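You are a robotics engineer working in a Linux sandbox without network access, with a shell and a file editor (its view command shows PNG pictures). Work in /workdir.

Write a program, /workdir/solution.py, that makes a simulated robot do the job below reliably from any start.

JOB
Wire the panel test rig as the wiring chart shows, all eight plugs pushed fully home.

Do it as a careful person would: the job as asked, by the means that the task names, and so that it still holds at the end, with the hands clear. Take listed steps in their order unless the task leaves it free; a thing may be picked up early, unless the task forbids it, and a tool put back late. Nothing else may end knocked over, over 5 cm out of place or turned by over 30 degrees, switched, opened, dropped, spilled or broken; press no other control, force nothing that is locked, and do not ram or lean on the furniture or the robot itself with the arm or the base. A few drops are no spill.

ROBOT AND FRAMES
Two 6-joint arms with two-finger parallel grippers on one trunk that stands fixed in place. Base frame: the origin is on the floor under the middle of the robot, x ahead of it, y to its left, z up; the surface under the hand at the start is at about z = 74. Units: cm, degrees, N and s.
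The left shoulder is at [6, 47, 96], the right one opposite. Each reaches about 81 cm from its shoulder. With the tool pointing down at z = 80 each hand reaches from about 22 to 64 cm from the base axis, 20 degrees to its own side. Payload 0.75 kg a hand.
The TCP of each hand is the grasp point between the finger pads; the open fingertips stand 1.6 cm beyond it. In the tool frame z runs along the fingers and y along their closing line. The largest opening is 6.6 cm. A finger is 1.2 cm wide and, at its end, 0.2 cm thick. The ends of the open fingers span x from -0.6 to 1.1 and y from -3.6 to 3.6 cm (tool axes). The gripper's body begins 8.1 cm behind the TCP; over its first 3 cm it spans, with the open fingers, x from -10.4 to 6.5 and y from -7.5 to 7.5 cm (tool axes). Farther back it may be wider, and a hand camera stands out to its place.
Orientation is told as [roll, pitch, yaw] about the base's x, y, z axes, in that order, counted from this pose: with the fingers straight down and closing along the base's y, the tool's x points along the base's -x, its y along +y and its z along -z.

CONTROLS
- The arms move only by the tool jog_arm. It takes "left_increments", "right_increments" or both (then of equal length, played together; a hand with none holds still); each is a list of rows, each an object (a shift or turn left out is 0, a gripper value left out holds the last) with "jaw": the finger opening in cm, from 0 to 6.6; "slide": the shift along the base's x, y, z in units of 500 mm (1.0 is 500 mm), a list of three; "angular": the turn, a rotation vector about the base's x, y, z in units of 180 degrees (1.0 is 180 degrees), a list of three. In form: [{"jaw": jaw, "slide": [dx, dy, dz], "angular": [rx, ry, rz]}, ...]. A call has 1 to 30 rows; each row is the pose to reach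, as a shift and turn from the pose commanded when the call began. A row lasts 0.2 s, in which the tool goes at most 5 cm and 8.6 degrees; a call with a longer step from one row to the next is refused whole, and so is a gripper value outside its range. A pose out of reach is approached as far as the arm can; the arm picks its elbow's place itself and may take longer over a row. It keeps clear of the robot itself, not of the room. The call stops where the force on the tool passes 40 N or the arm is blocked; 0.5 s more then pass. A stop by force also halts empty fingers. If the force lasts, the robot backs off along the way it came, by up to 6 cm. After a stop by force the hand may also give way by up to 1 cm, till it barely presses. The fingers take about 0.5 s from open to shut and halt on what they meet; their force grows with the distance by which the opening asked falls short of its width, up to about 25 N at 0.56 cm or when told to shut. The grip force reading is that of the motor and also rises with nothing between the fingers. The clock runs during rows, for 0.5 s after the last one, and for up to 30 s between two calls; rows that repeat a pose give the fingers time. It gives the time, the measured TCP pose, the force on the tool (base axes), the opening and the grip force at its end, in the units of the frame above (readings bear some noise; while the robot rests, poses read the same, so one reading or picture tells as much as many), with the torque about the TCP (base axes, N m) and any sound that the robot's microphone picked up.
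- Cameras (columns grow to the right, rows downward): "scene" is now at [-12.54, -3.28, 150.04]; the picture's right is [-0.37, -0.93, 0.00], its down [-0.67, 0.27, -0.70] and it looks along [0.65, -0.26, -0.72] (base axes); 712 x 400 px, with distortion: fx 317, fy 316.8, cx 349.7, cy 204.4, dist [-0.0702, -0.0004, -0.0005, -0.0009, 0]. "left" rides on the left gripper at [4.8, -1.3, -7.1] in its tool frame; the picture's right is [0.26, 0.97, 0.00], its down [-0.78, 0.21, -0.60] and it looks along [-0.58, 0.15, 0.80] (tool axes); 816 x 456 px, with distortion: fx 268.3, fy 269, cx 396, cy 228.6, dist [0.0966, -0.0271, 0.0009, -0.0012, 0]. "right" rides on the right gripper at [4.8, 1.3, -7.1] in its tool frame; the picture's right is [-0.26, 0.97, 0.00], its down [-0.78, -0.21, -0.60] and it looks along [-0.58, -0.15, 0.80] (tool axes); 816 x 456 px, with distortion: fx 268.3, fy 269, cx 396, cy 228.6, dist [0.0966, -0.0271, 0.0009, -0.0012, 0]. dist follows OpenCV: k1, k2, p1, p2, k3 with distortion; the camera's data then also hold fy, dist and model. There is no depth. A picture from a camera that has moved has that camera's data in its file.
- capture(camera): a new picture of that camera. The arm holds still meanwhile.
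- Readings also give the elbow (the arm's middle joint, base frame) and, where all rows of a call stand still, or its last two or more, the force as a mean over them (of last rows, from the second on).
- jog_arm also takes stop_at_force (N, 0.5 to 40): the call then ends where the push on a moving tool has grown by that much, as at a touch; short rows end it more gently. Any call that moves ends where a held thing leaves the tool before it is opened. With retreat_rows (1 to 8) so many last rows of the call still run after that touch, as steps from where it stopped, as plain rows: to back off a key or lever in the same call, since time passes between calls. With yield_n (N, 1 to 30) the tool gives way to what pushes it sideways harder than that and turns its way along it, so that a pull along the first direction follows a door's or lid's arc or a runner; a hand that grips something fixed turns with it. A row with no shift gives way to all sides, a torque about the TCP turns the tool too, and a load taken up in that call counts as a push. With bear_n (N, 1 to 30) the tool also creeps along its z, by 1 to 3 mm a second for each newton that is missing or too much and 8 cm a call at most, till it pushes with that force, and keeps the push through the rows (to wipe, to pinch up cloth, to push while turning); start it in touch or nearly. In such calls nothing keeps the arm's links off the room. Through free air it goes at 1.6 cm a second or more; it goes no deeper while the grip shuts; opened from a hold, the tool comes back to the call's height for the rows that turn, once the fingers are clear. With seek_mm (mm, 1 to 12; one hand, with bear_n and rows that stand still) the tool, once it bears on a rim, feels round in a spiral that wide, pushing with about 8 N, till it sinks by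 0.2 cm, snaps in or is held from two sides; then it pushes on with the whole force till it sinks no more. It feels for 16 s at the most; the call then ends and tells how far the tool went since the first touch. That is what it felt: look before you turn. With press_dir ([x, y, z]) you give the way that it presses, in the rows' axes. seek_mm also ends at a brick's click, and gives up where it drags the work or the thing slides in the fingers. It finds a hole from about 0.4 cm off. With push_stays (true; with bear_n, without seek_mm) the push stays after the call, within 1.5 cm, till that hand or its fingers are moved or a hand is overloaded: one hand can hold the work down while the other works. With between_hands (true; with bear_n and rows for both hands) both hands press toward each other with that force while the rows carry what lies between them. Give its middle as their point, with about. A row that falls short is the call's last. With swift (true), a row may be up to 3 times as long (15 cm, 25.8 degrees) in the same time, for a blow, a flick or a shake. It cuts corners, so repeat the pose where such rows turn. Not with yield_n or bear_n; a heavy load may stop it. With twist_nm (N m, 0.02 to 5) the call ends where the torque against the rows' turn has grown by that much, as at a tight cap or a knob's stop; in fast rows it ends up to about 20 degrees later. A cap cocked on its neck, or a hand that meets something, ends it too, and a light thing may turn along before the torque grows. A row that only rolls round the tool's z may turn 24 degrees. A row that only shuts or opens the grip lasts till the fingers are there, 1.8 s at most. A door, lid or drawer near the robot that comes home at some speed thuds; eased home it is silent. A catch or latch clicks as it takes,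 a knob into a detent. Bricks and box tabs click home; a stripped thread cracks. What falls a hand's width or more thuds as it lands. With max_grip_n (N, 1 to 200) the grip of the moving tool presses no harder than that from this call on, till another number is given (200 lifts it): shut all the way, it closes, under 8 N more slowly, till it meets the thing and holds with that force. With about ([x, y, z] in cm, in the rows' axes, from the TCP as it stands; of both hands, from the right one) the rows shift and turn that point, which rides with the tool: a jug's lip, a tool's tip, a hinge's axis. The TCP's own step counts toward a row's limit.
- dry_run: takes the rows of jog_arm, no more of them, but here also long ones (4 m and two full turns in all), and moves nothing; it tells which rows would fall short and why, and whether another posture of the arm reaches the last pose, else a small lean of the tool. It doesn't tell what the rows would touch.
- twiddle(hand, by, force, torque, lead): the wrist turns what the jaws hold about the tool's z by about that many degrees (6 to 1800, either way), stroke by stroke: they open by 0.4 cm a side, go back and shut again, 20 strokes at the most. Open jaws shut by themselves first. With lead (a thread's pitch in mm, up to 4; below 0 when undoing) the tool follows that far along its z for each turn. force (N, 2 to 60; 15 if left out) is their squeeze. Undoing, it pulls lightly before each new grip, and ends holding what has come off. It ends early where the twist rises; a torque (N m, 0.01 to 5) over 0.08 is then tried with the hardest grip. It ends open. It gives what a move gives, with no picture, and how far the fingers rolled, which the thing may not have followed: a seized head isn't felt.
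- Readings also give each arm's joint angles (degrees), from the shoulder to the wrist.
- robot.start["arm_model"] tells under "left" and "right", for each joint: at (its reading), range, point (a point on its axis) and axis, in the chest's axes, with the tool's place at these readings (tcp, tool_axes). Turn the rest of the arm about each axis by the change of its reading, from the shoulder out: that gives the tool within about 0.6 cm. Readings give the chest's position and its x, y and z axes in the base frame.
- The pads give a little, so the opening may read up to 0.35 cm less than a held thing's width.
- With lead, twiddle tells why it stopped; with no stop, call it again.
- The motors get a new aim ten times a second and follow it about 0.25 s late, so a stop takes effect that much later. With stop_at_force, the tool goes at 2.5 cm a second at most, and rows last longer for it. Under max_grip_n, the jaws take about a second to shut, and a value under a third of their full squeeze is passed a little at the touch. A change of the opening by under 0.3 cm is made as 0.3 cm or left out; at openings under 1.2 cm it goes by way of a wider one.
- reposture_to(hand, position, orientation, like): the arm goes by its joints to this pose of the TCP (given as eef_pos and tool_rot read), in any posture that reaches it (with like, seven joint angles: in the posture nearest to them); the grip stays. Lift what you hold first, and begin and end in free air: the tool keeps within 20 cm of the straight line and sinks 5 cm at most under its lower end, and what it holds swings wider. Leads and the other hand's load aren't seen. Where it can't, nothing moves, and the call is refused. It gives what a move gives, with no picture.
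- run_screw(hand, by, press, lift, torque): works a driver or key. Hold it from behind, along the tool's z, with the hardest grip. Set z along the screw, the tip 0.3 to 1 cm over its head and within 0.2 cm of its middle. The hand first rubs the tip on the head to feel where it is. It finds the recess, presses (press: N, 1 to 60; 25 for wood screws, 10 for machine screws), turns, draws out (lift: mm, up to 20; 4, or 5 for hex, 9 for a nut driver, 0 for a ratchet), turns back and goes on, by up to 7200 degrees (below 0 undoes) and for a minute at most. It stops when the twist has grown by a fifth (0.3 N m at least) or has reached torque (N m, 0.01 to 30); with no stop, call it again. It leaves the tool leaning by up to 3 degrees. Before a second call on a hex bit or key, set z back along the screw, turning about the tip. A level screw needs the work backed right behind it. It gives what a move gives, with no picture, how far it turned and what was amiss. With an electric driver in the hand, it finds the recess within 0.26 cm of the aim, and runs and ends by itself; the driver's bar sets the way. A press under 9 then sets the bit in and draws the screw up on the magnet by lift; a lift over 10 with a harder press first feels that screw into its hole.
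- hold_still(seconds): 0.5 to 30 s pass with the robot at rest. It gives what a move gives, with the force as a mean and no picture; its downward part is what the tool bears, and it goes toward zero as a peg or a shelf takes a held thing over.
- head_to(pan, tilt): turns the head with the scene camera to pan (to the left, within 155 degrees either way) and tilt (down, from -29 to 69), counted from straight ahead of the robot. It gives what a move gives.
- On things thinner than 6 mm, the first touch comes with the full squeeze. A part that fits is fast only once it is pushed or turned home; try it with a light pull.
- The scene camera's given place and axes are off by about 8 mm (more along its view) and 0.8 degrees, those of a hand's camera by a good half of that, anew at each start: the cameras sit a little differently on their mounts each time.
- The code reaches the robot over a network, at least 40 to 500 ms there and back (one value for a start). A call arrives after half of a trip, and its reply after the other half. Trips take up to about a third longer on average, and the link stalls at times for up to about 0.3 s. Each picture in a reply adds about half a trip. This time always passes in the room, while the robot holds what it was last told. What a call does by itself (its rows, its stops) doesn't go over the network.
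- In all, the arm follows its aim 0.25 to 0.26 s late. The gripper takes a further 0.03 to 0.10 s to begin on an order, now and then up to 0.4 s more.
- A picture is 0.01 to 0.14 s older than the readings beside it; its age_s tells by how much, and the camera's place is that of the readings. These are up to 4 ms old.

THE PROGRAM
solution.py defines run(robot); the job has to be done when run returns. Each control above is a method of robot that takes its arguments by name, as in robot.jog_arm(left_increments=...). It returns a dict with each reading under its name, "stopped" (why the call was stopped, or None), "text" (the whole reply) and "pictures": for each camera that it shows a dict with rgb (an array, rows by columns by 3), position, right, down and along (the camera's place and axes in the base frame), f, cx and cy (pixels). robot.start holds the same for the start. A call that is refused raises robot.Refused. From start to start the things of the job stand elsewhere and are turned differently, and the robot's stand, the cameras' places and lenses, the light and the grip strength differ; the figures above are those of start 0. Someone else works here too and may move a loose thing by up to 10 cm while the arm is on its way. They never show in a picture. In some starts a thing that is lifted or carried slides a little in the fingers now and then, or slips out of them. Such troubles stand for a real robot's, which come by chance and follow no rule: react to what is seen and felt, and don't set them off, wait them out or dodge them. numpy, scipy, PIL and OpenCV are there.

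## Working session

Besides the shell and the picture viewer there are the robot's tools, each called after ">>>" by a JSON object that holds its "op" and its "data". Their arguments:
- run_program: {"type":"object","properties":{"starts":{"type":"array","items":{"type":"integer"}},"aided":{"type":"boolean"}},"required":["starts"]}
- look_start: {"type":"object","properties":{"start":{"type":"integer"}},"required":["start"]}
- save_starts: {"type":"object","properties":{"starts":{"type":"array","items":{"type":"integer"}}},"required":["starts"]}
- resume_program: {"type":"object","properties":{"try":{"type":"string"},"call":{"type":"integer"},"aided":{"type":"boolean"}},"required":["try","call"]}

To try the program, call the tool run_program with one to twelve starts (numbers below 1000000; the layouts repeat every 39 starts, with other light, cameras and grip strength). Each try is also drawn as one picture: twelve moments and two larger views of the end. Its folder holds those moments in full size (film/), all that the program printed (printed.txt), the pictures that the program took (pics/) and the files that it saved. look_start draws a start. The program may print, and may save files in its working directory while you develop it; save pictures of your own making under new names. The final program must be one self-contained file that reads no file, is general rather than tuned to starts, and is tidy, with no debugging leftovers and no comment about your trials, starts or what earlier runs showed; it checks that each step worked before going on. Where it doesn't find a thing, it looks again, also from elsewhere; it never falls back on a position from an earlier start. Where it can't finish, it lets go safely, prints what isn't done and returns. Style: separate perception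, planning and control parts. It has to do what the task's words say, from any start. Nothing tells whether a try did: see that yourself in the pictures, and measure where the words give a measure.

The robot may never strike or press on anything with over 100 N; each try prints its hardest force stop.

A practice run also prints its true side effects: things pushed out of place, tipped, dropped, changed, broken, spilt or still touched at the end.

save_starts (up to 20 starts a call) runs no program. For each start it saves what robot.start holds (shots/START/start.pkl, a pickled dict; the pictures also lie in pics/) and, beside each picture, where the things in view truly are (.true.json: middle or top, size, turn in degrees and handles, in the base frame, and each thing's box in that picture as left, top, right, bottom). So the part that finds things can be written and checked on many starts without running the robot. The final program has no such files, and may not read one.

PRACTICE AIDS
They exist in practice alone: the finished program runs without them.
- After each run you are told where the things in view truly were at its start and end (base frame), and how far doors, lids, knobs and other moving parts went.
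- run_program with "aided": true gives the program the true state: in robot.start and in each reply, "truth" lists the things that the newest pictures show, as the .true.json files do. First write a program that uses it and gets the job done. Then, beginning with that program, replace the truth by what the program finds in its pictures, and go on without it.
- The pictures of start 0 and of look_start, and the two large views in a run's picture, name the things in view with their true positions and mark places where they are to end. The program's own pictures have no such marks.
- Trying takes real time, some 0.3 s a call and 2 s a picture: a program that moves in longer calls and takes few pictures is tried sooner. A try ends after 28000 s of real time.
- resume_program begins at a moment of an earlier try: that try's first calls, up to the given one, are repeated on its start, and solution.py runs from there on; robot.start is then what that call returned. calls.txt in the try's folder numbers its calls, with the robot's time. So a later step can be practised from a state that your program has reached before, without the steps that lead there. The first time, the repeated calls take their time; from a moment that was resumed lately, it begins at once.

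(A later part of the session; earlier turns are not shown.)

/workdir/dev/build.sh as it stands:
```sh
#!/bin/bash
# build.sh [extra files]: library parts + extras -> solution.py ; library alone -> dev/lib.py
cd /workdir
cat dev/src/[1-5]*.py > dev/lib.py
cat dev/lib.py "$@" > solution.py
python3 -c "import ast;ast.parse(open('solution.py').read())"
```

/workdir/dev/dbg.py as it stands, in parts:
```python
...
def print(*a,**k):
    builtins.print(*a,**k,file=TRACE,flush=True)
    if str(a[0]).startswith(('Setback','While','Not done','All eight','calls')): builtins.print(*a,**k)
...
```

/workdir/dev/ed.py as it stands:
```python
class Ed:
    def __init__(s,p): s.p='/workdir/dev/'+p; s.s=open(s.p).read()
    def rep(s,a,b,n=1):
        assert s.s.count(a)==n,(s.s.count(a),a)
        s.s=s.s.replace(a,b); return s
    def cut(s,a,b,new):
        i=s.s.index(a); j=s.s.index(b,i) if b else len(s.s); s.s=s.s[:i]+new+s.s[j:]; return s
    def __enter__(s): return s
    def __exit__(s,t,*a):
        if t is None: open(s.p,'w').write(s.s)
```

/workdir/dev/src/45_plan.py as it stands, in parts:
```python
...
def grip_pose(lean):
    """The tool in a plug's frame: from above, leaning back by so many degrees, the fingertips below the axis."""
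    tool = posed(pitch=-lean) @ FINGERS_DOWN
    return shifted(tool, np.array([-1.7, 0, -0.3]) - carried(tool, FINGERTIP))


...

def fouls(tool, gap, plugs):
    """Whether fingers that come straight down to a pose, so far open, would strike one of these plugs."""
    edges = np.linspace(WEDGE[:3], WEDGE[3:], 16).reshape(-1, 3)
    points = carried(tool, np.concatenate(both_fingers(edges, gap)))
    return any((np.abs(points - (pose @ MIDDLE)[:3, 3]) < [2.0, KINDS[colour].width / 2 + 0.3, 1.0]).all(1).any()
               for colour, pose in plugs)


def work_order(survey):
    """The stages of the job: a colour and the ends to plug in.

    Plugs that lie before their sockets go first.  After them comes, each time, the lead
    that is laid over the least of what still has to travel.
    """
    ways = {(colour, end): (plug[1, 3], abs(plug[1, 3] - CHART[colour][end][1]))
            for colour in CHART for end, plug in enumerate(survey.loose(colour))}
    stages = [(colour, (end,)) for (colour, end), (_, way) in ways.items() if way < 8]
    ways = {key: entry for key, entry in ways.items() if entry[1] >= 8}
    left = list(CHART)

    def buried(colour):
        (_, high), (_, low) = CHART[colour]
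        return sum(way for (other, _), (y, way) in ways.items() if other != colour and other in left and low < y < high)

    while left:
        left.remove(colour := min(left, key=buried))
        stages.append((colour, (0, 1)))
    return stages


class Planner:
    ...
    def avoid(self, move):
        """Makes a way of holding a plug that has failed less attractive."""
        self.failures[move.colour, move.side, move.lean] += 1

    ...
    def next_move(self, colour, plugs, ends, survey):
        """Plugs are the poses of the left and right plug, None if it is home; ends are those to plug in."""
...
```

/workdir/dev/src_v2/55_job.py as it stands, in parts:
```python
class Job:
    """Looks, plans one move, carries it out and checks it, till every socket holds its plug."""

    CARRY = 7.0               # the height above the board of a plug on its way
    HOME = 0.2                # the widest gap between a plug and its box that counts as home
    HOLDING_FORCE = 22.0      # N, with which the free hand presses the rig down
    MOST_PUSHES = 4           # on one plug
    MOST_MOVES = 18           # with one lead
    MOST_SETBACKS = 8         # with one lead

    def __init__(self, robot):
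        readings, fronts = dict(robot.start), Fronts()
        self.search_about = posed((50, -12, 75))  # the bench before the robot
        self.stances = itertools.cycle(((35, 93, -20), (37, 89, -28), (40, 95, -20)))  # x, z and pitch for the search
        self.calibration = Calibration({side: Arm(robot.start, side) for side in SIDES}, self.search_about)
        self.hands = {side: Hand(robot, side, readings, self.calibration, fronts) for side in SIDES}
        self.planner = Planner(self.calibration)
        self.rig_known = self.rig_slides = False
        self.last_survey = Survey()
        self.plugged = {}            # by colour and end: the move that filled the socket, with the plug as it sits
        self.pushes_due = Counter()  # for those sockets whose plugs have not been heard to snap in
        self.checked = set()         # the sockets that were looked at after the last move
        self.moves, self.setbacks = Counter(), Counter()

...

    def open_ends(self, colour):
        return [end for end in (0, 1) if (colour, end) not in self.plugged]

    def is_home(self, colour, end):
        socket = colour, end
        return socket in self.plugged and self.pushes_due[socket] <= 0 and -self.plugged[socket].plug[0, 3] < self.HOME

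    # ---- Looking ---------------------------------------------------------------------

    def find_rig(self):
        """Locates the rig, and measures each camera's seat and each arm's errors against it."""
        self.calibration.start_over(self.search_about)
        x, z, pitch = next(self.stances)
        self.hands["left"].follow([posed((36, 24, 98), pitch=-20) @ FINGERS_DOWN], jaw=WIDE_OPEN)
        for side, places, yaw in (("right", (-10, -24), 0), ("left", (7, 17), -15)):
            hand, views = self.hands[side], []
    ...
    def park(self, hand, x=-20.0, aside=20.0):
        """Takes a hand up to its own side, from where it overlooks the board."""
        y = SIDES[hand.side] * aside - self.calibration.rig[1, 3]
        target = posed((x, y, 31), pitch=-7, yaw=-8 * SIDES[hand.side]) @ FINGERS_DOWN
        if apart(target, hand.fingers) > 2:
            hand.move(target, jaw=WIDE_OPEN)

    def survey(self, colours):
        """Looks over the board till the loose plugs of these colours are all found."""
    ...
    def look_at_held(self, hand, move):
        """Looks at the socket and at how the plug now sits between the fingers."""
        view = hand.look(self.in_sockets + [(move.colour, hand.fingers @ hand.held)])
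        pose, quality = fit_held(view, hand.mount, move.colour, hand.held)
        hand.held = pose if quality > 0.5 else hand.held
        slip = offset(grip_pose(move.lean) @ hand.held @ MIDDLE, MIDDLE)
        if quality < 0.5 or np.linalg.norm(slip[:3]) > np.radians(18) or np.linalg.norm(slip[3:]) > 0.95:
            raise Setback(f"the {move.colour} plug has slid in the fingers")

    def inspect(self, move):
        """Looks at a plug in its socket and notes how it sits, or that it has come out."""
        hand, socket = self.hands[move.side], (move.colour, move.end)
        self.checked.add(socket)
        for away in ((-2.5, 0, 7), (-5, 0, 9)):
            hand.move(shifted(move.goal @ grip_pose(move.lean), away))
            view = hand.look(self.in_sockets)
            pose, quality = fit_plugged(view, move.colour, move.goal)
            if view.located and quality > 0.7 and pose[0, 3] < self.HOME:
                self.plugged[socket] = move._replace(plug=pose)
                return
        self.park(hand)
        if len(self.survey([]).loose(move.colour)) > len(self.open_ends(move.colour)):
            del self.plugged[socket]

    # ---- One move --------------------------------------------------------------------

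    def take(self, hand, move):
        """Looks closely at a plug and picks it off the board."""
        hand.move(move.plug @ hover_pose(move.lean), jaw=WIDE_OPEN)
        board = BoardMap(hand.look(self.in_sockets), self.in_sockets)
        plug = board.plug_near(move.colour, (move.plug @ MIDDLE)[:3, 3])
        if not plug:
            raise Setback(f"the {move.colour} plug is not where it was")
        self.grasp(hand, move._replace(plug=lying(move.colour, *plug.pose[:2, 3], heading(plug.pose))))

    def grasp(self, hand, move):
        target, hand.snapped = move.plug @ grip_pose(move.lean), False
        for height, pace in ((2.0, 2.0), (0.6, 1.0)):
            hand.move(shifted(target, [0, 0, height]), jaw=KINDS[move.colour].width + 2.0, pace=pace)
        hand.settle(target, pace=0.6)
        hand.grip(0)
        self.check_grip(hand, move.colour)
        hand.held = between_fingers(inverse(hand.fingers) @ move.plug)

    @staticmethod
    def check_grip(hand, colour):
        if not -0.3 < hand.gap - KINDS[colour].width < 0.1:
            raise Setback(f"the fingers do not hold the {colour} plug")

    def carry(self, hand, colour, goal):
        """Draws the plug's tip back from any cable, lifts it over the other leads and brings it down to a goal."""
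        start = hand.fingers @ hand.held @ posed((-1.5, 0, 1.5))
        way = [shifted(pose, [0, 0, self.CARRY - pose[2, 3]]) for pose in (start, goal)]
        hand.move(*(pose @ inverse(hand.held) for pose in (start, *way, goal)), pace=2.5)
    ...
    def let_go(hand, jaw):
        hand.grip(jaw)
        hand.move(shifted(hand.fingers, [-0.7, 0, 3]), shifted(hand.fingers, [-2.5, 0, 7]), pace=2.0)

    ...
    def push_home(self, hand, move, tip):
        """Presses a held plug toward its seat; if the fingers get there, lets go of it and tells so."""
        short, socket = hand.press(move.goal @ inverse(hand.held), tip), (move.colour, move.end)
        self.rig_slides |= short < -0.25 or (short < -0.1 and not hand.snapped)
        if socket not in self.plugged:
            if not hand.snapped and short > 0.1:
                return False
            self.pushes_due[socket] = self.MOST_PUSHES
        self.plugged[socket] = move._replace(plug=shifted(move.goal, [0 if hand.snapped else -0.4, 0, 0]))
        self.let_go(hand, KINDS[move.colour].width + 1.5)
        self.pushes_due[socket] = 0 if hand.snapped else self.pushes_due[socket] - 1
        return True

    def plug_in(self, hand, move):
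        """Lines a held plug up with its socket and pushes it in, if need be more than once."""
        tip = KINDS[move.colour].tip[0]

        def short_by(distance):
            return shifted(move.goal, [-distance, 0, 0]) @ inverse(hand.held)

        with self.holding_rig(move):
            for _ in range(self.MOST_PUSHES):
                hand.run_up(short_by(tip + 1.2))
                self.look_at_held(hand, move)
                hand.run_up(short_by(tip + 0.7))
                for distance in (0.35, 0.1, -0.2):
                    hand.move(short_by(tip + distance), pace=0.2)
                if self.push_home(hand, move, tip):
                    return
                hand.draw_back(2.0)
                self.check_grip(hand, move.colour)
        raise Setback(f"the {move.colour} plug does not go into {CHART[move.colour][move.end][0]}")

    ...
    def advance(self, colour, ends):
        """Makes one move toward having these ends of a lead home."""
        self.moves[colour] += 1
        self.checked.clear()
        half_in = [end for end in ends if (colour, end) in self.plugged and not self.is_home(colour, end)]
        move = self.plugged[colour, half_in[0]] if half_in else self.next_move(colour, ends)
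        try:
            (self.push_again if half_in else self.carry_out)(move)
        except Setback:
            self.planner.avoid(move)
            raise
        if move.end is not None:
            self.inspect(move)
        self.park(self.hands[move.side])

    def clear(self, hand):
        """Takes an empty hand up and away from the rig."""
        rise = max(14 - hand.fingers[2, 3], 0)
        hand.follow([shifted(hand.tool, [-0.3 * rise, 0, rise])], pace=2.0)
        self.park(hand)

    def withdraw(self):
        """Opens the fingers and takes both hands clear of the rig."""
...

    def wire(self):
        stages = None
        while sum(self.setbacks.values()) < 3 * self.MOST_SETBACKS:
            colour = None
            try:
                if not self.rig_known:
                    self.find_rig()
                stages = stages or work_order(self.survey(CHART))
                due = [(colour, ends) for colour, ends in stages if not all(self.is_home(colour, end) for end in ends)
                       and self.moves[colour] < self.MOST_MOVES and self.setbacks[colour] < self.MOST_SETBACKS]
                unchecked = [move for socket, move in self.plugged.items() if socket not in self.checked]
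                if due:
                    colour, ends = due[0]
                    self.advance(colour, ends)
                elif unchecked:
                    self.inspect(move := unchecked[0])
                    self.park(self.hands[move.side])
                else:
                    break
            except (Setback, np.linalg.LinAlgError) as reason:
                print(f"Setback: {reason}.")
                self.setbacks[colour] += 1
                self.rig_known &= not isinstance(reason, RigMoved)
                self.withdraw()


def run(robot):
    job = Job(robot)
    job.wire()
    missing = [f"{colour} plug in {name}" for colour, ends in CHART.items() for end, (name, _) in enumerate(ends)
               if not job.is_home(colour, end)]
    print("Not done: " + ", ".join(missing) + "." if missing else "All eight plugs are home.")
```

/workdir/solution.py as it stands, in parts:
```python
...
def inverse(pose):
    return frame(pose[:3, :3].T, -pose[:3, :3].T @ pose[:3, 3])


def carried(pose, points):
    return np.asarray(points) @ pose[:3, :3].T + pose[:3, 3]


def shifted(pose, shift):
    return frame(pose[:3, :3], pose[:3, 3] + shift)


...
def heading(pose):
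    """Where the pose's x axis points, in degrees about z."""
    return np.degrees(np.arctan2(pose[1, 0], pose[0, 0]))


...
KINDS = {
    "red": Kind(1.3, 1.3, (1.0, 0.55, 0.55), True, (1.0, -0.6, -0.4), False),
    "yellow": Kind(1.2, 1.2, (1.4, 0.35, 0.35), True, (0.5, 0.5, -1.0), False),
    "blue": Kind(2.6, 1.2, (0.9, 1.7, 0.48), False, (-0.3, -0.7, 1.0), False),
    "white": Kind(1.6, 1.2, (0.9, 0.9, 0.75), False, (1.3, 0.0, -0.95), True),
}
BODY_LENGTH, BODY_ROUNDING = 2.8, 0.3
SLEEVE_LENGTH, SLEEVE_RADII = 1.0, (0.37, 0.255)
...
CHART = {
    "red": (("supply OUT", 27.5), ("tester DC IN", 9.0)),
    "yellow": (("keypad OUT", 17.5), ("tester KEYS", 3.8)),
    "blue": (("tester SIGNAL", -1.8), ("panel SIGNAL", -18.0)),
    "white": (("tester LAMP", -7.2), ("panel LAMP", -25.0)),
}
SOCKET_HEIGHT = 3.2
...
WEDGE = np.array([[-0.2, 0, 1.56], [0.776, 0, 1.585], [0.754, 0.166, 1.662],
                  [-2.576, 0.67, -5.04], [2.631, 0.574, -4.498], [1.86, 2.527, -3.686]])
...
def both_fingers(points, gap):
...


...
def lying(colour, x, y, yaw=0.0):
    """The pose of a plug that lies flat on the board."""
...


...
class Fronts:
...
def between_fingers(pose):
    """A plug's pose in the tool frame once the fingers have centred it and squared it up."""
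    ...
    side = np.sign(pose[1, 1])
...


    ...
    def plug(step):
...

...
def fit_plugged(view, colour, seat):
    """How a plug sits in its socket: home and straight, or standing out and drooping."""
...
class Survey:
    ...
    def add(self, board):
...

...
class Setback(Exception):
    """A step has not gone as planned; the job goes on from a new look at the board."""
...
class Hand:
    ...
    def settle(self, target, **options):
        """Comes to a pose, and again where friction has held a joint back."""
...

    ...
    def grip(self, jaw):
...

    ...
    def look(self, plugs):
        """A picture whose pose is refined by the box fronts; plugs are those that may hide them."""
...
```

```bash
cd /workdir/dev && python3 - <<'E'
from ed import Ed
with Ed('src/45_plan.py') as e:
    e.cut('def fouls(','def work_order(','''def fouls(tool, gap, plugs):
    """Whether fingers that come straight down to a pose, so far open, pass too near to a plug in a socket."""
    edges = np.linspace(WEDGE[:3], WEDGE[3:], 16).reshape(-1, 3)
    points = carried(tool, np.concatenate(both_fingers(edges, gap)))
    low = points[(points[:, 2] < SOCKET_HEIGHT + 1.2) & (points[:, 0] > -BODY_LENGTH - SLEEVE_LENGTH)]
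    return any((np.abs(low[:, 1] - pose[1, 3]) < KINDS[colour].width / 2 + 1).any() for colour, pose in plugs)


''')
with Ed('src/55_job.py') as e:
    e.rep('''    MOST_PUSHES = 4           # on one plug
''','''    MOST_PUSHES = 5           # on one plug
''')
    e.cut('''        self.plugged = {} ''','''    # ---- Looking''','''        self.aimed = {}           # for each socket, by colour and end: the last move that took a plug to it
        self.plugged = {}         # for those that are filled: the pose of the plug
        self.latched = set()      # those whose plugs were heard to snap in
        self.checked = set()      # those that were looked at after the last move
        self.pushes, self.moves, self.setbacks = Counter(), Counter(), Counter()

    @property
    def in_sockets(self):
        return [(colour, pose) for (colour, _), pose in self.plugged.items()]

    def open_ends(self, colour):
        return [end for end in (0, 1) if (colour, end) not in self.plugged]

    def is_home(self, socket):
        return socket in self.plugged and -self.plugged[socket][0, 3] < self.HOME

    def needs_push(self, socket):
        fast = socket in self.latched and self.is_home(socket)
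        return socket in self.plugged and not fast and self.pushes[socket] < self.MOST_PUSHES

    def needs_work(self, colour, ends):
        hopeless = self.moves[colour] >= self.MOST_MOVES or self.setbacks[colour] >= self.MOST_SETBACKS
        return not hopeless and any(end in self.open_ends(colour) or self.needs_push((colour, end)) for end in ends)

''')
    e.rep('''        view = hand.look(self.in_sockets + [(move.colour, hand.fingers @ hand.held)])
''','''        view = hand.look(self.in_sockets + [(move.colour, hand.fingers @ hand.held)])
        if not view.located:
            raise Setback(f"the socket for the {move.colour} plug is not to be made out")
''')
    e.cut('    def inspect(','    # ---- One move','''    def inspect(self, socket):
        """Looks at a socket and notes how its plug sits, or that it is empty."""
        move, qualities = self.aimed[socket], []
        hand = self.hands[move.side]
        self.checked.add(socket)
        for away in ((-2.5, 0, 7), (-5, 0, 9)):
            hand.move(shifted(move.goal @ grip_pose(move.lean), away))
            view = hand.look(self.in_sockets)
            pose, quality = fit_plugged(view, move.colour, move.goal)
            qualities += [quality] * bool(view.located)
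            if view.located and quality > 0.7 and pose[0, 3] < self.HOME:
                self.plugged[socket] = pose
                break
        if qualities and max(qualities) < 0.55:
            self.plugged.pop(socket, None)
        self.park(hand)

''')
    e.cut('''        self.grasp(hand, move._replace(plug=lying(''','''    @staticmethod
    def check_grip''','''        move = move._replace(plug=lying(move.colour, *plug.pose[:2, 3], heading(plug.pose)))
        if fouls(move.plug @ grip_pose(move.lean), KINDS[move.colour].width + 2.0, self.in_sockets):
            self.pull_clear(hand, move)
            raise Setback(f"the {move.colour} plug had to be drawn away from another")
        self.grasp(hand, move)

    @staticmethod
    def pinch(hand, target, jaw):
        """Comes straight down to a pose with the fingers so far open, and shuts them."""
        for height, pace in ((4.0, 2.0), (0.6, 1.0)):
            hand.move(shifted(target, [0, 0, height]), jaw=jaw, pace=pace)
        hand.settle(target, pace=0.6)
        hand.grip(0)

    def grasp(self, hand, move):
        hand.snapped = False
        self.pinch(hand, move.plug @ grip_pose(move.lean), KINDS[move.colour].width + 2.0)
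        self.check_grip(hand, move.colour)
        hand.held = between_fingers(inverse(hand.fingers) @ move.plug)

    def pull_clear(self, hand, move):
        """Draws a plug away from the boxes by its cable sleeve."""
        target = move.plug @ shifted(grip_pose(move.lean), [-2, 0, -0.1])
        hand.move(shifted(target, [0, 0, 7]), jaw=1.8)
        self.pinch(hand, target, 1.8)
        hand.move(shifted(target, [-4.5, 0, 0.3]), pace=1.0)
        self.let_go(hand, 1.8)

''')
    e.rep("((4.0, 2.0), (0.6, 1.0))","((2.0, 2.0), (0.6, 1.0))")
    e.cut('''        if socket not in self.plugged:
            if not hand.snapped and short''','''    def plug_in(''','''        if not (hand.snapped or short < 0.3 or socket in self.plugged):
            return False
        self.plugged[socket] = shifted(move.goal, [0 if hand.snapped else -0.4, 0, 0])
        self.pushes[socket] += 1
        if hand.snapped:
            self.latched.add(socket)
        self.let_go(hand, KINDS[move.colour].width + 1.5)
        return True

''')
    e.rep('''        tip = KINDS[move.colour].tip[0]

        def short_by''','''        socket, tip = (move.colour, move.end), KINDS[move.colour].tip[0]
        self.aimed[socket], self.pushes[socket] = move, 0
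        self.latched.discard(socket)

        def short_by''')
    e.cut('''        self.moves[colour] += 1
''','''    def clear(''','''        self.moves[colour] += 1
        half_in = [(colour, end) for end in ends if self.needs_push((colour, end))]
        move = self.aimed[half_in[0]]._replace(plug=self.plugged[half_in[0]]) if half_in else self.next_move(colour, ends)
        self.checked.clear()
        try:
            (self.push_again if half_in else self.carry_out)(move)
        except Setback:
            self.planner.avoid(move)
            raise
        if move.end is not None:
            self.inspect((colour, move.end))
        self.park(self.hands[move.side])

''')
    e.cut('''    def wire(self):''',None,'''    def wire(self):
        """Works through the stages; after a setback and at the end, every socket is looked at again."""
        stages, shaken = None, False
        while sum(self.setbacks.values()) < 3 * self.MOST_SETBACKS:
            colour = None
            try:
                if not self.rig_known:
                    self.find_rig()
                stages = stages or work_order(self.survey(CHART))
                due = [stage for stage in stages if self.needs_work(*stage)]
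                unchecked = [socket for socket in self.aimed if socket not in self.checked]
                if unchecked and (shaken or not due):
                    self.inspect(unchecked[0])
                elif due:
                    (colour, ends), shaken = due[0], False
                    self.advance(colour, ends)
                else:
                    break
            except (Setback, np.linalg.LinAlgError) as reason:
                print(f"Setback: {reason}.")
                self.setbacks[colour] += 1
                self.rig_known &= not isinstance(reason, RigMoved)
                self.withdraw()
                shaken = True


def run(robot):
    job = Job(robot)
    job.wire()
    missing = [f"{colour} plug in {name}" for colour, ends in CHART.items() for end, (name, _) in enumerate(ends)
               if not job.is_home((colour, end))]
    print("Not done: " + ", ".join(missing) + "." if missing else "All eight plugs are home.")
''')
E
cd /workdir && dev/build.sh && awk 'length>120{print FILENAME": "FNR}' solution.py; sed -n '/^class Job/,$p' solution.py | sed -n 1,130p
```

```text
solution.py: 1456
class Job:
    """Looks, plans one move, carries it out and checks it, till every socket holds its plug."""

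    CARRY = 7.0               # the height above the board of a plug on its way
    HOME = 0.2                # the widest gap between a plug and its box that counts as home
    HOLDING_FORCE = 22.0      # N, with which the free hand presses the rig down
    MOST_PUSHES = 5           # on one plug
    MOST_MOVES = 18           # with one lead
    MOST_SETBACKS = 8         # with one lead

    def __init__(self, robot):
        readings, fronts = dict(robot.start), Fronts()
        self.search_about = posed((50, -12, 75))  # the bench before the robot
        self.stances = itertools.cycle(((35, 93, -20), (37, 89, -28), (40, 95, -20)))  # x, z and pitch for the search
        self.calibration = Calibration({side: Arm(robot.start, side) for side in SIDES}, self.search_about)
        self.hands = {side: Hand(robot, side, readings, self.calibration, fronts) for side in SIDES}
        self.planner = Planner(self.calibration)
        self.rig_known = self.rig_slides = False
        self.last_survey = Survey()
        self.aimed = {}           # for each socket, by colour and end: the last move that took a plug to it
        self.plugged = {}         # for those that are filled: the pose of the plug
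        self.latched = set()      # those whose plugs were heard to snap in
        self.checked = set()      # those that were looked at after the last move
        self.pushes, self.moves, self.setbacks = Counter(), Counter(), Counter()

    @property
    def in_sockets(self):
        return [(colour, pose) for (colour, _), pose in self.plugged.items()]

    def open_ends(self, colour):
        return [end for end in (0, 1) if (colour, end) not in self.plugged]

    def is_home(self, socket):
        return socket in self.plugged and -self.plugged[socket][0, 3] < self.HOME

    def needs_push(self, socket):
        fast = socket in self.latched and self.is_home(socket)
        return socket in self.plugged and not fast and self.pushes[socket] < self.MOST_PUSHES

    def needs_work(self, colour, ends):
        hopeless = self.moves[colour] >= self.MOST_MOVES or self.setbacks[colour] >= self.MOST_SETBACKS
        return not hopeless and any(end in self.open_ends(colour) or self.needs_push((colour, end)) for end in ends)

    # ---- Looking ---------------------------------------------------------------------

    def find_rig(self):
        """Locates the rig, and measures each camera's seat and each arm's errors against it."""
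        self.calibration.start_over(self.search_about)
        x, z, pitch = next(self.stances)
        self.hands["left"].follow([posed((36, 24, 98), pitch=-20) @ FINGERS_DOWN], jaw=WIDE_OPEN)
        for side, places, yaw in (("right", (-10, -24), 0), ("left", (7, 17), -15)):
            hand, views = self.hands[side], []
            for y in places:
                hand.follow([posed((x, y, z), pitch=pitch, yaw=yaw) @ FINGERS_DOWN], jaw=WIDE_OPEN)
                views.append((hand.picture(), hand.tool, hand.joints))
            self.calibration.mounts[side] = fit_mount([view for view, _, _ in views], side)
            for view, tool, joints in views + views[:1]:
                if not view.located:
                    view.mask_fingers(hand.mount)
                    hand.locate(view, tool, joints, self.in_sockets)
            if not any(view.located for view, _, _ in views):
                raise RigMoved(f"the {side} camera does not find the rig")
            self.park(hand)
        self.rig_known, self.search_about = True, self.calibration.rig

    def park(self, hand, x=-20.0, aside=20.0):
        """Takes a hand up to its own side, from where it overlooks the board."""
        y = SIDES[hand.side] * aside - self.calibration.rig[1, 3]
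        target = posed((x, y, 31), pitch=-7, yaw=-8 * SIDES[hand.side]) @ FINGERS_DOWN
        if apart(target, hand.fingers) > 2:
            hand.move(target, jaw=WIDE_OPEN)

    def survey(self, colours):
        """Looks over the board till the loose plugs of these colours are all found."""
        survey = self.last_survey = Survey()
        for x, aside in ((-20, 20), (-14, 12), (-27, 16), (-18, 32)):
            for hand in self.hands.values():
                self.park(hand, x, aside)
                survey.add(BoardMap(hand.look(self.in_sockets), self.in_sockets))
                self.park(hand)
            if all(len(survey.loose(colour)) >= len(self.open_ends(colour)) for colour in colours):
                break
        return survey

    def look_at_held(self, hand, move):
        """Looks at the socket and at how the plug now sits between the fingers."""
        view = hand.look(self.in_sockets + [(move.colour, hand.fingers @ hand.held)])
        if not view.located:
            raise Setback(f"the socket for the {move.colour} plug is not to be made out")
        pose, quality = fit_held(view, hand.mount, move.colour, hand.held)
        hand.held = pose if quality > 0.5 else hand.held
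        slip = offset(grip_pose(move.lean) @ hand.held @ MIDDLE, MIDDLE)
        if quality < 0.5 or np.linalg.norm(slip[:3]) > np.radians(18) or np.linalg.norm(slip[3:]) > 0.95:
            raise Setback(f"the {move.colour} plug has slid in the fingers")

    def inspect(self, socket):
        """Looks at a socket and notes how its plug sits, or that it is empty."""
        move, qualities = self.aimed[socket], []
        hand = self.hands[move.side]
        self.checked.add(socket)
        for away in ((-2.5, 0, 7), (-5, 0, 9)):
            hand.move(shifted(move.goal @ grip_pose(move.lean), away))
            view = hand.look(self.in_sockets)
            pose, quality = fit_plugged(view, move.colour, move.goal)
            qualities += [quality] * bool(view.located)
            if view.located and quality > 0.7 and pose[0, 3] < self.HOME:
                self.plugged[socket] = pose
                break
        if qualities and max(qualities) < 0.55:
            self.plugged.pop(socket, None)
        self.park(hand)

    # ---- One move --------------------------------------------------------------------

    def take(self, hand, move):
        """Looks closely at a plug and picks it off the board."""
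        hand.move(move.plug @ hover_pose(move.lean), jaw=WIDE_OPEN)
        board = BoardMap(hand.look(self.in_sockets), self.in_sockets)
        plug = board.plug_near(move.colour, (move.plug @ MIDDLE)[:3, 3])
        if not plug:
            raise Setback(f"the {move.colour} plug is not where it was")
        move = move._replace(plug=lying(move.colour, *plug.pose[:2, 3], heading(plug.pose)))
        if fouls(move.plug @ grip_pose(move.lean), KINDS[move.colour].width + 2.0, self.in_sockets):
            self.pull_clear(hand, move)
            raise Setback(f"the {move.colour} plug had to be drawn away from another")
        self.grasp(hand, move)

    @staticmethod
    def pinch(hand, target, jaw):
        """Comes straight down to a pose with the fingers so far open, and shuts them."""
```

```bash
cd /workdir/dev && python3 - <<'E'
from ed import Ed
with Ed('src/55_job.py') as e:
    e.cut('    def inspect(','    # ---- One move','''    def inspect(self, socket):
        """Looks at a socket and notes how its plug sits, or that it is empty."""
        move, fits = self.aimed[socket], []
        hand = self.hands[move.side]
        self.checked.add(socket)
        for away in ((-2.5, 0, 7), (-5, 0, 9)):
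            hand.move(shifted(move.goal @ grip_pose(move.lean), away))
            view = hand.look(self.in_sockets)
            if view.located:
                fits.append(fit_plugged(view, move.colour, move.goal))
                if fits[-1][1] > 0.7:
                    break
        if fits:
            self.plugged[socket], quality = max(fits, key=lambda fit: fit[1])
            if quality < 0.55:
                del self.plugged[socket]
        self.park(hand)

''')
    e.cut('''        self.moves[colour] += 1
''','''    def clear(''','''        self.moves[colour] += 1
        self.checked.clear()
        half_in = next(filter(self.needs_push, ((colour, end) for end in ends)), None)
        move = self.aimed[half_in]._replace(plug=self.plugged[half_in]) if half_in else self.next_move(colour, ends)
        try:
            (self.push_again if half_in else self.carry_out)(move)
        except Setback:
            self.planner.avoid(move)
            raise
        if move.end is None:
            self.park(self.hands[move.side])
        else:
            self.inspect((colour, move.end))

''')
    e.rep("and -self.plugged[socket][0, 3] < self.HOME","and abs(self.plugged[socket][0, 3]) < self.HOME")
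E
cd /workdir && cat > dev/stage1.py <<'E'


# staged: lay a plug beside a socket that is filled next
_wo=work_order
_nm=Job.next_move
def work_order(s): return [('white',(0,)),('blue',(0,1))]+_wo(s)
STG={'n':0}
def _next(j,colour,ends):
    m=_nm(j,colour,ends)
    if colour=='white' and m.end==0 and STG['n']==0:
        STG['n']=1; j.moves['white']=99
        dy,yaw={0:(-5.4,0),1:(-4.8,20),2:(-5.6,-30)}[int(abs(R.start['left_eef_pos'][0])*100)%3]
        return m._replace(goal=lying('white',-1.5,dy,yaw),end=None)
    return m
Job.next_move=_next
_nw=Job.needs_work
def _needs(j,colour,ends):
    if j.moves['white']>=99 and j.is_home(('blue',0)): j.moves['white']=0
    if STG['n']==1 and j.is_home(('white',0)): return False
    return _nw(j,colour,ends)
Job.needs_work=_needs
E
dev/build.sh dev/dbg.py dev/stage1.py && awk 'length>120{print FILENAME": "FNR}' dev/lib.py; grep -h "MOVE white" runs/02[1-3]*/trace.txt runs/02[1-3]*/printed.txt 2>/dev/null | head -5; dev/brief.sh 031 | cut -c1-900 | head -30
```

```text
MOVE white right lean 20 (-6.38 -4.47 0.60 | 0.1 0.1 -0.5) -> (0.00 -7.20 3.20 | 0.0 0.0 0.0) end 0
MOVE white right lean 20 (-6.48 -4.73 0.60 | 0.0 0.1 -0.2) -> (0.00 -7.20 3.20 | 0.0 0.0 0.0) end 0
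MOVE white right lean 20 (-6.34 -13.69 0.60 | 0.1 0.1 3.7) -> (0.00 -25.00 3.20 | 0.0 0.0 0.0) end 1
MOVE white right lean 20 (-6.45 -4.55 0.60 | -0.1 0.0 -0.3) -> (0.00 -7.20 3.20 | 0.0 0.0 0.0) end 0
MOVE white right lean 20 (-6.39 -13.64 0.60 | -0.0 0.1 1.9) -> (0.00 -25.00 3.20 | 0.0 0.0 0.0) end 1
== 031_start116
<pic5 like -0.022 ink 0.5><pic7 like -0.029 ink 0.5> rR(-7,4,0)![ok 7st 22N 0.01*]<pic12 like 0.438 ink 0.8> wR(-6,-5,-1)![MISS 5st 14N -0.58][ok 6st 20N -0.03*]<pic18 like 0.639 ink 1.5> bR/30(-7,22,0)>(-15,10)<pic21 like 0.576 ink 1.3> bL/30(-7,31,12)>(-10,18)<pic24 like 0.736 ink 2.3><pic24 like 0.729 ink 2.6> bR(-15,10,-36)>(-13,-9)<pic27 like 0.776 ink 3.6><pic27 like 0.747 ink 3.8> bR(-10,19,26)![ok 6st 23N 0.01*]<pic32 like 0.720 ink 2.2><pic32 like 0.776 ink 2.5> bR(-13,-9,-37)![ok 6st 23N 0.06*]<pic37 like 0.779 ink 2.5><pic37 like 0.783 ink 2.6> rR/30(-6,14,1)![ok 5st 23N 0.05*]<pic42 like 0.496 ink 2.0> yR(-6,-23,-1)>(-10,-9)<pic45 like 0.794 ink 2.0><pic45 like 0.797 ink 2.3> yR(-7,-32,-21)>(-15,-18)<pic48 like 0.788 ink 2.3><pic48 like 0.790 ink 2.3> yR(-10,-10,3)>(-15,9)<pic51 like 0.790 ink 2.3><pic51 like 0.795 ink 2.3> yR(-15,-18,-37)![ok 7st 25N 0.02*]<pic56 like 0.777 
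  All eight plugs are home.
  calls 355 MB 175 pics 73 cpu 50 time 576.2

== 031_start142
 rR(-6,5,0)![ok 7st 24N 0.02*] wR(-6,-5,0)![MISS 8st 32N -0.18]<pic16 like 0.427 ink 1.5><held 13deg -0.05 -0.52>
     #70 ['stopped in row 5 (right hand): the force on the tool passed its limit at 40 N (the readings are from after the stop); the commanded pose is now the measured one']
     #71 ['heard: pop']
  Setback: stopped in row 5 (right hand): the force on the tool passed its limit at 40 N (the readings are from after the stop); the commanded pose is now the measured one.
<pic17 like 0.160 ink 3.1> wR(-4,-4,0)![ok 6st 20N -0.01*] bL(-6,23,-0)>(-13,10) bL(-6,32,12)>(-8,18) bR(-13,10,-31)>(-5,-3) bR(-6,18,21)>(-5,2) bR(-5,-3,-11)!
     #169 ['stopped in row 9 (right hand): the held thing left the tool; the commanded pose is now the measured one']
  Setback: stopped in row 9 (right hand): the held thing left the tool; the commanded pose is now the measured one.
 bR(-6,-5,-13)!<pic40 like 0.792 ink 3.2><pic40 like 0.793 ink 3.2>[ok 8st 28N 0.68*] bR(-5,2,36)!{B}[ok 7st 24N 0.03*] rL(-6,14,-2)!{B}[ok 6st 22N 0.04*] yR(-6,-22,1)>(-8,-7) yR(-6,-32,-28)>(-10,-13) yR(-7,-8,10)>(-13,8) yR(-10,-13,-15)!{B}[MISS 10st 35N -0.13][MISS 10st 34N -0.37][MISS 9st 31N -0.38][MISS 9st 33N -0.39]
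  Setback: the yellow plug does not go into tester KEYS.
 yR(-10,-13,-18)!{B}[ok 7st 20N 0.06*] yR/30(-12,10,26)![ok 6st 20N 0.03*] wR(-1,-14,3)!
     #472 ['stopped in row 5 (right hand): the force on the tool passed its limit at 51 N (the readings are from after the stop); the commanded pose is now the measured one']
  Setback: stopped in row 5 (right hand): the force on the tool passed its limit at 51 N (the readings are from after the stop); the commanded pose is now the measured one.
     #475 ['heard: pop']
 wR/30(-1,-14,3)!<hover None>
  Setback: the white plug is not where it was.
 wR/30(-1,-14,1)!<hover None>
  Setback: the white plug is not where it was.
 wR(-1,-14,2)!{B}[ok 7st 30N 0.05*]<insp -0.29 q0.95>{B}[ok 10st 33N -0.04]<insp -0.04 q0.23><insp -0.08 q0.21>
  All eight plugs are home.
  calls 592 MB 180 pics 107 cpu 57 time 1018.3
```

>>> {"op": "run_program", "data": {"starts": [11,22,7,27], "aided": true}}

```text
start 11: the program ran to its end; ended at 249 s after 143 calls; force stops 0; side effects: none; picture: runs/032_start11/film.png
truly, at the start (base frame, cm): blue signal lead middle [23.7, 14.5, 75.3]; blue plug middle [33.8, 19.0, 75.6], turned -90.0 degrees; blue plug middle [33.8, 10.0, 75.6], turned -90.0 degrees; red power lead middle [23.7, -3.5, 75.3]; red plug middle [33.9, 1.0, 75.6], turned -90.0 degrees; red plug middle [33.9, -8.0, 75.6], turned -90.0 degrees; white lamp lead middle [23.7, -21.5, 75.3]; white plug middle [33.8, -17.0, 75.6], turned -90.0 degrees; white plug middle [33.8, -26.0, 75.6], turned -90.0 degrees; yellow keypad lead middle [23.7, -39.5, 75.3]; yellow plug middle [34.1, -35.0, 75.6], turned -90.0 degrees; yellow plug middle [34.1, -44.0, 75.6], turned -90.0 degrees; panel test rig middle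 [32.8, -12.5, 78.3], turned -90.0 degrees; wiring chart middle [60.8, -21.2, 87.3], turned -92.0 degrees
truly, at the end (base frame, cm): blue signal lead middle [27.2, -14.5, 76.0]; blue plug middle [40.4, -14.3, 78.2], turned -90.0 degrees; blue plug middle [31.9, -23.1, 75.6], turned -120.0 degrees; red power lead middle [23.7, -3.5, 75.3]; red plug middle [33.9, 1.0, 75.6], turned -90.0 degrees; red plug middle [33.9, -8.0, 75.6], turned -90.0 degrees; white lamp lead middle [27.2, -21.8, 75.9]; white plug middle [40.4, -19.7, 78.2], turned -90.0 degrees; white plug middle [33.9, -26.0, 75.6], turned -89.0 degrees; yellow keypad lead middle [23.7, -39.5, 75.3]; yellow plug middle [34.1, -35.0, 75.6], turned -90.0 degrees; yellow plug middle [34.1, -44.0, 75.6], turned -90.0 degrees; panel test rig middle [32.8, -12.5, 78.3], turned -90.0 degrees; wiring chart middle [60.8, -21.2, 87.3], turned -92.0 degrees
Setback: the white plug had to be drawn away from another.
Not done: red plug in supply OUT, red plug in tester DC IN, yellow plug in keypad OUT, yellow plug in tester KEYS, blue plug in panel SIGNAL, white plug in panel LAMP.
calls 143 MB 180 pics 33 cpu 26 time 248.7

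start 22: the program ran to its end; ended at 244 s after 143 calls; force stops 0; side effects: none; picture: runs/032_start22/film.png
truly, at the start (base frame, cm): blue signal lead middle [23.7, 14.5, 75.3]; blue plug middle [33.8, 19.0, 75.6], turned -90.0 degrees; blue plug middle [33.8, 10.0, 75.6], turned -90.0 degrees; red power lead middle [23.7, -3.5, 75.3]; red plug middle [33.9, 1.0, 75.6], turned -90.0 degrees; red plug middle [33.9, -8.0, 75.6], turned -90.0 degrees; white lamp lead middle [23.7, -21.5, 75.3]; white plug middle [33.8, -17.0, 75.6], turned -90.0 degrees; white plug middle [33.8, -26.0, 75.6], turned -90.0 degrees; yellow keypad lead middle [23.7, -39.5, 75.3]; yellow plug middle [34.1, -35.0, 75.6], turned -90.0 degrees; yellow plug middle [34.1, -44.0, 75.6], turned -90.0 degrees; panel test rig middle [32.8, -12.5, 78.3], turned -90.0 degrees; wiring chart middle [63.8, -16.0, 87.3], turned -89.0 degrees
truly, at the end (base frame, cm): blue signal lead middle [27.6, -15.5, 76.0]; blue plug middle [40.4, -14.3, 78.2], turned -90.0 degrees; blue plug middle [34.0, -22.5, 75.6], turned -105.0 degrees; red power lead middle [23.7, -3.5, 75.3]; red plug middle [33.9, 1.0, 75.6], turned -89.0 degrees; red plug middle [33.9, -8.0, 75.6], turned -90.0 degrees; white lamp lead middle [27.2, -22.1, 75.9]; white plug middle [40.4, -19.7, 78.2], turned -90.0 degrees; white plug middle [33.9, -26.1, 75.6], turned -85.0 degrees; yellow keypad lead middle [23.7, -39.5, 75.3]; yellow plug middle [34.1, -35.0, 75.6], turned -90.0 degrees; yellow plug middle [34.1, -44.0, 75.6], turned -90.0 degrees; panel test rig middle [32.8, -12.5, 78.3], turned -90.0 degrees
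Setback: the white plug had to be drawn away from another.
Not done: red plug in supply OUT, red plug in tester DC IN, yellow plug in keypad OUT, yellow plug in tester KEYS, blue plug in panel SIGNAL, white plug in panel LAMP.
calls 143 MB 179 pics 33 cpu 26 time 244.4

start 7: the program ran to its end; ended at 302 s after 145 calls; force stops 0; side effects: none; picture: runs/032_start7/film.png
truly, at the start (base frame, cm): blue signal lead middle [24.9, 11.0, 75.3]; blue plug middle [35.1, 15.4, 75.6], turned -91.0 degrees; blue plug middle [35.0, 6.4, 75.6], turned -91.0 degrees; red power lead middle [24.7, -7.0, 75.3]; red plug middle [34.9, -2.6, 75.6], turned -91.0 degrees; red plug middle [34.8, -11.6, 75.6], turned -91.0 degrees; white lamp lead middle [24.5, -25.0, 75.3]; white plug middle [34.7, -20.6, 75.6], turned -91.0 degrees; white plug middle [34.6, -29.6, 75.6], turned -91.0 degrees; yellow keypad lead middle [24.2, -43.0, 75.3]; yellow plug middle [34.7, -38.6, 75.6], turned -91.0 degrees; yellow plug middle [34.6, -47.6, 75.6], turned -91.0 degrees; panel test rig middle [33.7, -16.1, 78.3], turned -91.0 degrees; wiring chart middle [62.7, -22.2, 87.3], turned -92.0 degrees
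truly, at the end (base frame, cm): blue signal lead middle [26.0, -20.7, 76.0]; blue plug middle [41.0, -18.0, 78.2], turned -90.0 degrees; blue plug middle [28.9, -28.0, 75.7], turned -75.0 degrees; red power lead middle [24.7, -7.0, 75.3]; red plug middle [34.9, -2.6, 75.6], turned -91.0 degrees; red plug middle [34.8, -11.6, 75.6], turned -91.0 degrees; white lamp lead middle [27.9, -24.7, 76.0]; white plug middle [41.0, -23.4, 78.2], turned -91.0 degrees; white plug middle [34.4, -29.6, 75.6], turned -89.0 degrees; yellow keypad lead middle [24.2, -43.0, 75.3]; yellow plug middle [34.7, -38.6, 75.6], turned -91.0 degrees; yellow plug middle [34.6, -47.6, 75.6], turned -91.0 degrees; panel test rig middle [33.7, -16.1, 78.3], turned -91.0 degrees; wiring chart middle [62.7, -22.2, 87.3], turned -92.0 degrees
Setback: the white plug had to be drawn away from another.
Not done: red plug in supply OUT, red plug in tester DC IN, yellow plug in keypad OUT, yellow plug in tester KEYS, blue plug in tester SIGNAL, blue plug in panel SIGNAL, white plug in panel LAMP.
calls 145 MB 180 pics 33 cpu 27 time 301.7

start 27: the program ran to its end; ended at 250 s after 141 calls; force stops 0; side effects: none; picture: runs/032_start27/film.png
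truly, at the start (base frame, cm): blue signal lead middle [24.0, 10.6, 75.3]; blue plug middle [34.0, 15.4, 75.6], turned -89.0 degrees; blue plug middle [34.3, 6.4, 75.6], turned -88.0 degrees; red power lead middle [24.4, -7.4, 75.3]; red plug middle [34.5, -2.6, 75.6], turned -89.0 degrees; red plug middle [34.7, -11.6, 75.6], turned -88.0 degrees; white lamp lead middle [24.9, -25.4, 75.3]; white plug middle [35.0, -20.6, 75.6], turned -89.0 degrees; white plug middle [35.2, -29.6, 75.6], turned -88.0 degrees; yellow keypad lead middle [25.4, -43.4, 75.3]; yellow plug middle [35.7, -38.6, 75.6], turned -89.0 degrees; yellow plug middle [35.9, -47.6, 75.6], turned -88.0 degrees; panel test rig middle [33.8, -16.2, 78.3], turned -89.0 degrees; wiring chart middle [63.9, -10.1, 87.3], turned -92.0 degrees
truly, at the end (base frame, cm): blue signal lead middle [28.3, -18.5, 76.2]; blue plug middle [41.4, -17.8, 78.2], turned -89.0 degrees; blue plug middle [33.7, -26.8, 75.6], turned -116.0 degrees; red power lead middle [24.7, -9.2, 75.3]; red plug middle [34.7, -2.7, 75.6], turned -78.0 degrees; red plug middle [34.9, -11.7, 75.6], turned -80.0 degrees; white lamp lead middle [28.5, -26.0, 75.9]; white plug middle [41.5, -23.2, 78.2], turned -89.0 degrees; white plug middle [35.3, -29.7, 75.6], turned -83.0 degrees; yellow keypad lead middle [25.4, -43.4, 75.3]; yellow plug middle [35.7, -38.6, 75.6], turned -89.0 degrees; yellow plug middle [35.9, -47.6, 75.6], turned -88.0 degrees; panel test rig middle [33.8, -16.2, 78.3], turned -88.0 degrees
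Setback: the white plug had to be drawn away from another.
Not done: red plug in supply OUT, red plug in tester DC IN, yellow plug in keypad OUT, yellow plug in tester KEYS, blue plug in panel SIGNAL, white plug in panel LAMP.
calls 141 MB 181 pics 33 cpu 27 time 250.3
```

```bash
cd /workdir && dev/brief.sh 032 | cut -c1-700; grep -n -E "inspect|press |before" runs/032_start7/trace.txt | cut -c1-260
```

```text
== 032_start11
 wR(-6,-4,-0)! bL(-6,22,-1)>(-8,9) bL(-6,32,20)>(-8,18) bR(-7,9,-13)>(-10,-9) bR(-7,18,33)![ok 7st 21N -0.00*] wR(-1,-6,0)!
  Setback: the white plug had to be drawn away from another.
 wR(-5,-6,-9)![ok 5st 16N -0.05*]
  Not done: red plug in supply OUT, red plug in tester DC IN, yellow plug in keypad OUT, yellow plug in tester KEYS, blue plug in panel SIGNAL, white plug in panel LAMP.
  calls 143 MB 180 pics 33 cpu 26 time 248.7

== 032_start22
 wR(-6,-4,0)! bL(-6,22,-1)>(-8,9) bL(-6,32,24)>(-8,18) bR(-8,9,-15)>(-8,-10) bR(-7,18,36)![ok 7st 25N 0.04*] wR(-1,-5,8)!
  Setback: the white plug had to be drawn away from another.
 wR(-5,-6,-3)![ok 6st 18N 0.02*]
  Not done: red plug in supply OUT, red plug in tester DC IN, yellow plug in keypad OUT, yellow plug in tester KEYS, blue plug in panel SIGNAL, white plug in panel LAMP.
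  calls 143 MB 179 pics 33 cpu 26 time 244.4

== 032_start27
 wR(-6,-4,0)! bL(-6,22,-1)>(-13,9) bL(-6,31,14)>(-10,18) bR(-13,10,-32)>(-10,-10) bR(-10,18,35)!<heldfit q0.58><held -9deg 0.04 0.07>[ok 6st 20N 0.01*] wR(-1,-6,6)!
  Setback: the white plug had to be drawn away from another.
 wR(-5,-6,-4)![ok 5st 17N -0.05*]
  Not done: red plug in supply OUT, red plug in tester DC IN, yellow plug in keypad OUT, yellow plug in tester KEYS, blue plug in panel SIGNAL, white plug in panel LAMP.
  calls 141 MB 181 pics 33 cpu 27 time 250.3

== 032_start7
 wR(-6,-4,-0)! bL(-6,22,-1)>(-10,8) bL(-6,32,20)>(-8,18) bR(-10,9,-26)>(-8,-8) bR(-7,18,32)![ok 7st 21N 0.06*] wR(-1,-5,-24)!
  Setback: the white plug had to be drawn away from another.
<insp -0.28 q0.94> wR(-6,-6,-33)![ok 5st 18N -0.15*]
     #142 ['heard: thud']
<insp -0.22 q1.00>
  Not done: red plug in supply OUT, red plug in tester DC IN, yellow plug in keypad OUT, yellow plug in tester KEYS, blue plug in tester SIGNAL, blue plug in panel SIGNAL, white plug in panel LAMP.
  calls 145 MB 180 pics 33 cpu 27 time 301.7

47:   creep (-1.39 -1.75 3.21)   creep (-0.99 -1.81 3.20)   creep (-0.89 -1.77 3.14)   before press (-0.89 -1.77 3.14 | -0.0 0.2 0.3) F 6
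48:   #88 press True -0.74/5 -0.66/8 -0.64/10 -0.59/12 -0.46/13 -0.39/18 0.04/21* 0.06/2 (0.06 -1.83 3.36 | 0.1 -0.5 -0.3) 2.48
50:   inspect blue (0.07 -1.80 3.18 | 0.6 0.6 0.4) q1.00 TRUE (-1.42 -1.77 3.30|0 87) (-8.92 -7.20 0.60|-9 90)
59:   inspect blue (-0.28 -1.79 3.20 | -0.4 -0.2 -1.1) q0.94 TRUE (-1.62 -1.67 3.00|-2 95) (-8.92 -7.20 0.60|-9 90)
70:   creep (-1.21 -7.15 3.19)   creep (-1.06 -7.35 3.14)   creep (-0.83 -7.22 3.18)   before press (-0.83 -7.22 3.18 | -0.5 0.1 0.2) F 4
71:   #137 press True -0.74/9 -0.67/11 -0.52/14 -0.47/18 -0.16/15* -0.15/5 (-0.15 -7.22 3.23 | 0.4 -0.1 -0.4) 1.49
73:   inspect white (-0.08 -7.20 3.21 | 3.6 -0.4 0.2) q0.97 TRUE (-1.52 -7.17 3.20|0 89) (-8.12 -13.19 0.60|-2 90)
76:   inspect blue (-0.22 -1.81 3.20 | 0.9 -0.1 0.9) q1.00 TRUE (-1.62 -1.77 3.20|1 91) (-13.54 -11.98 0.70|16 86)
```

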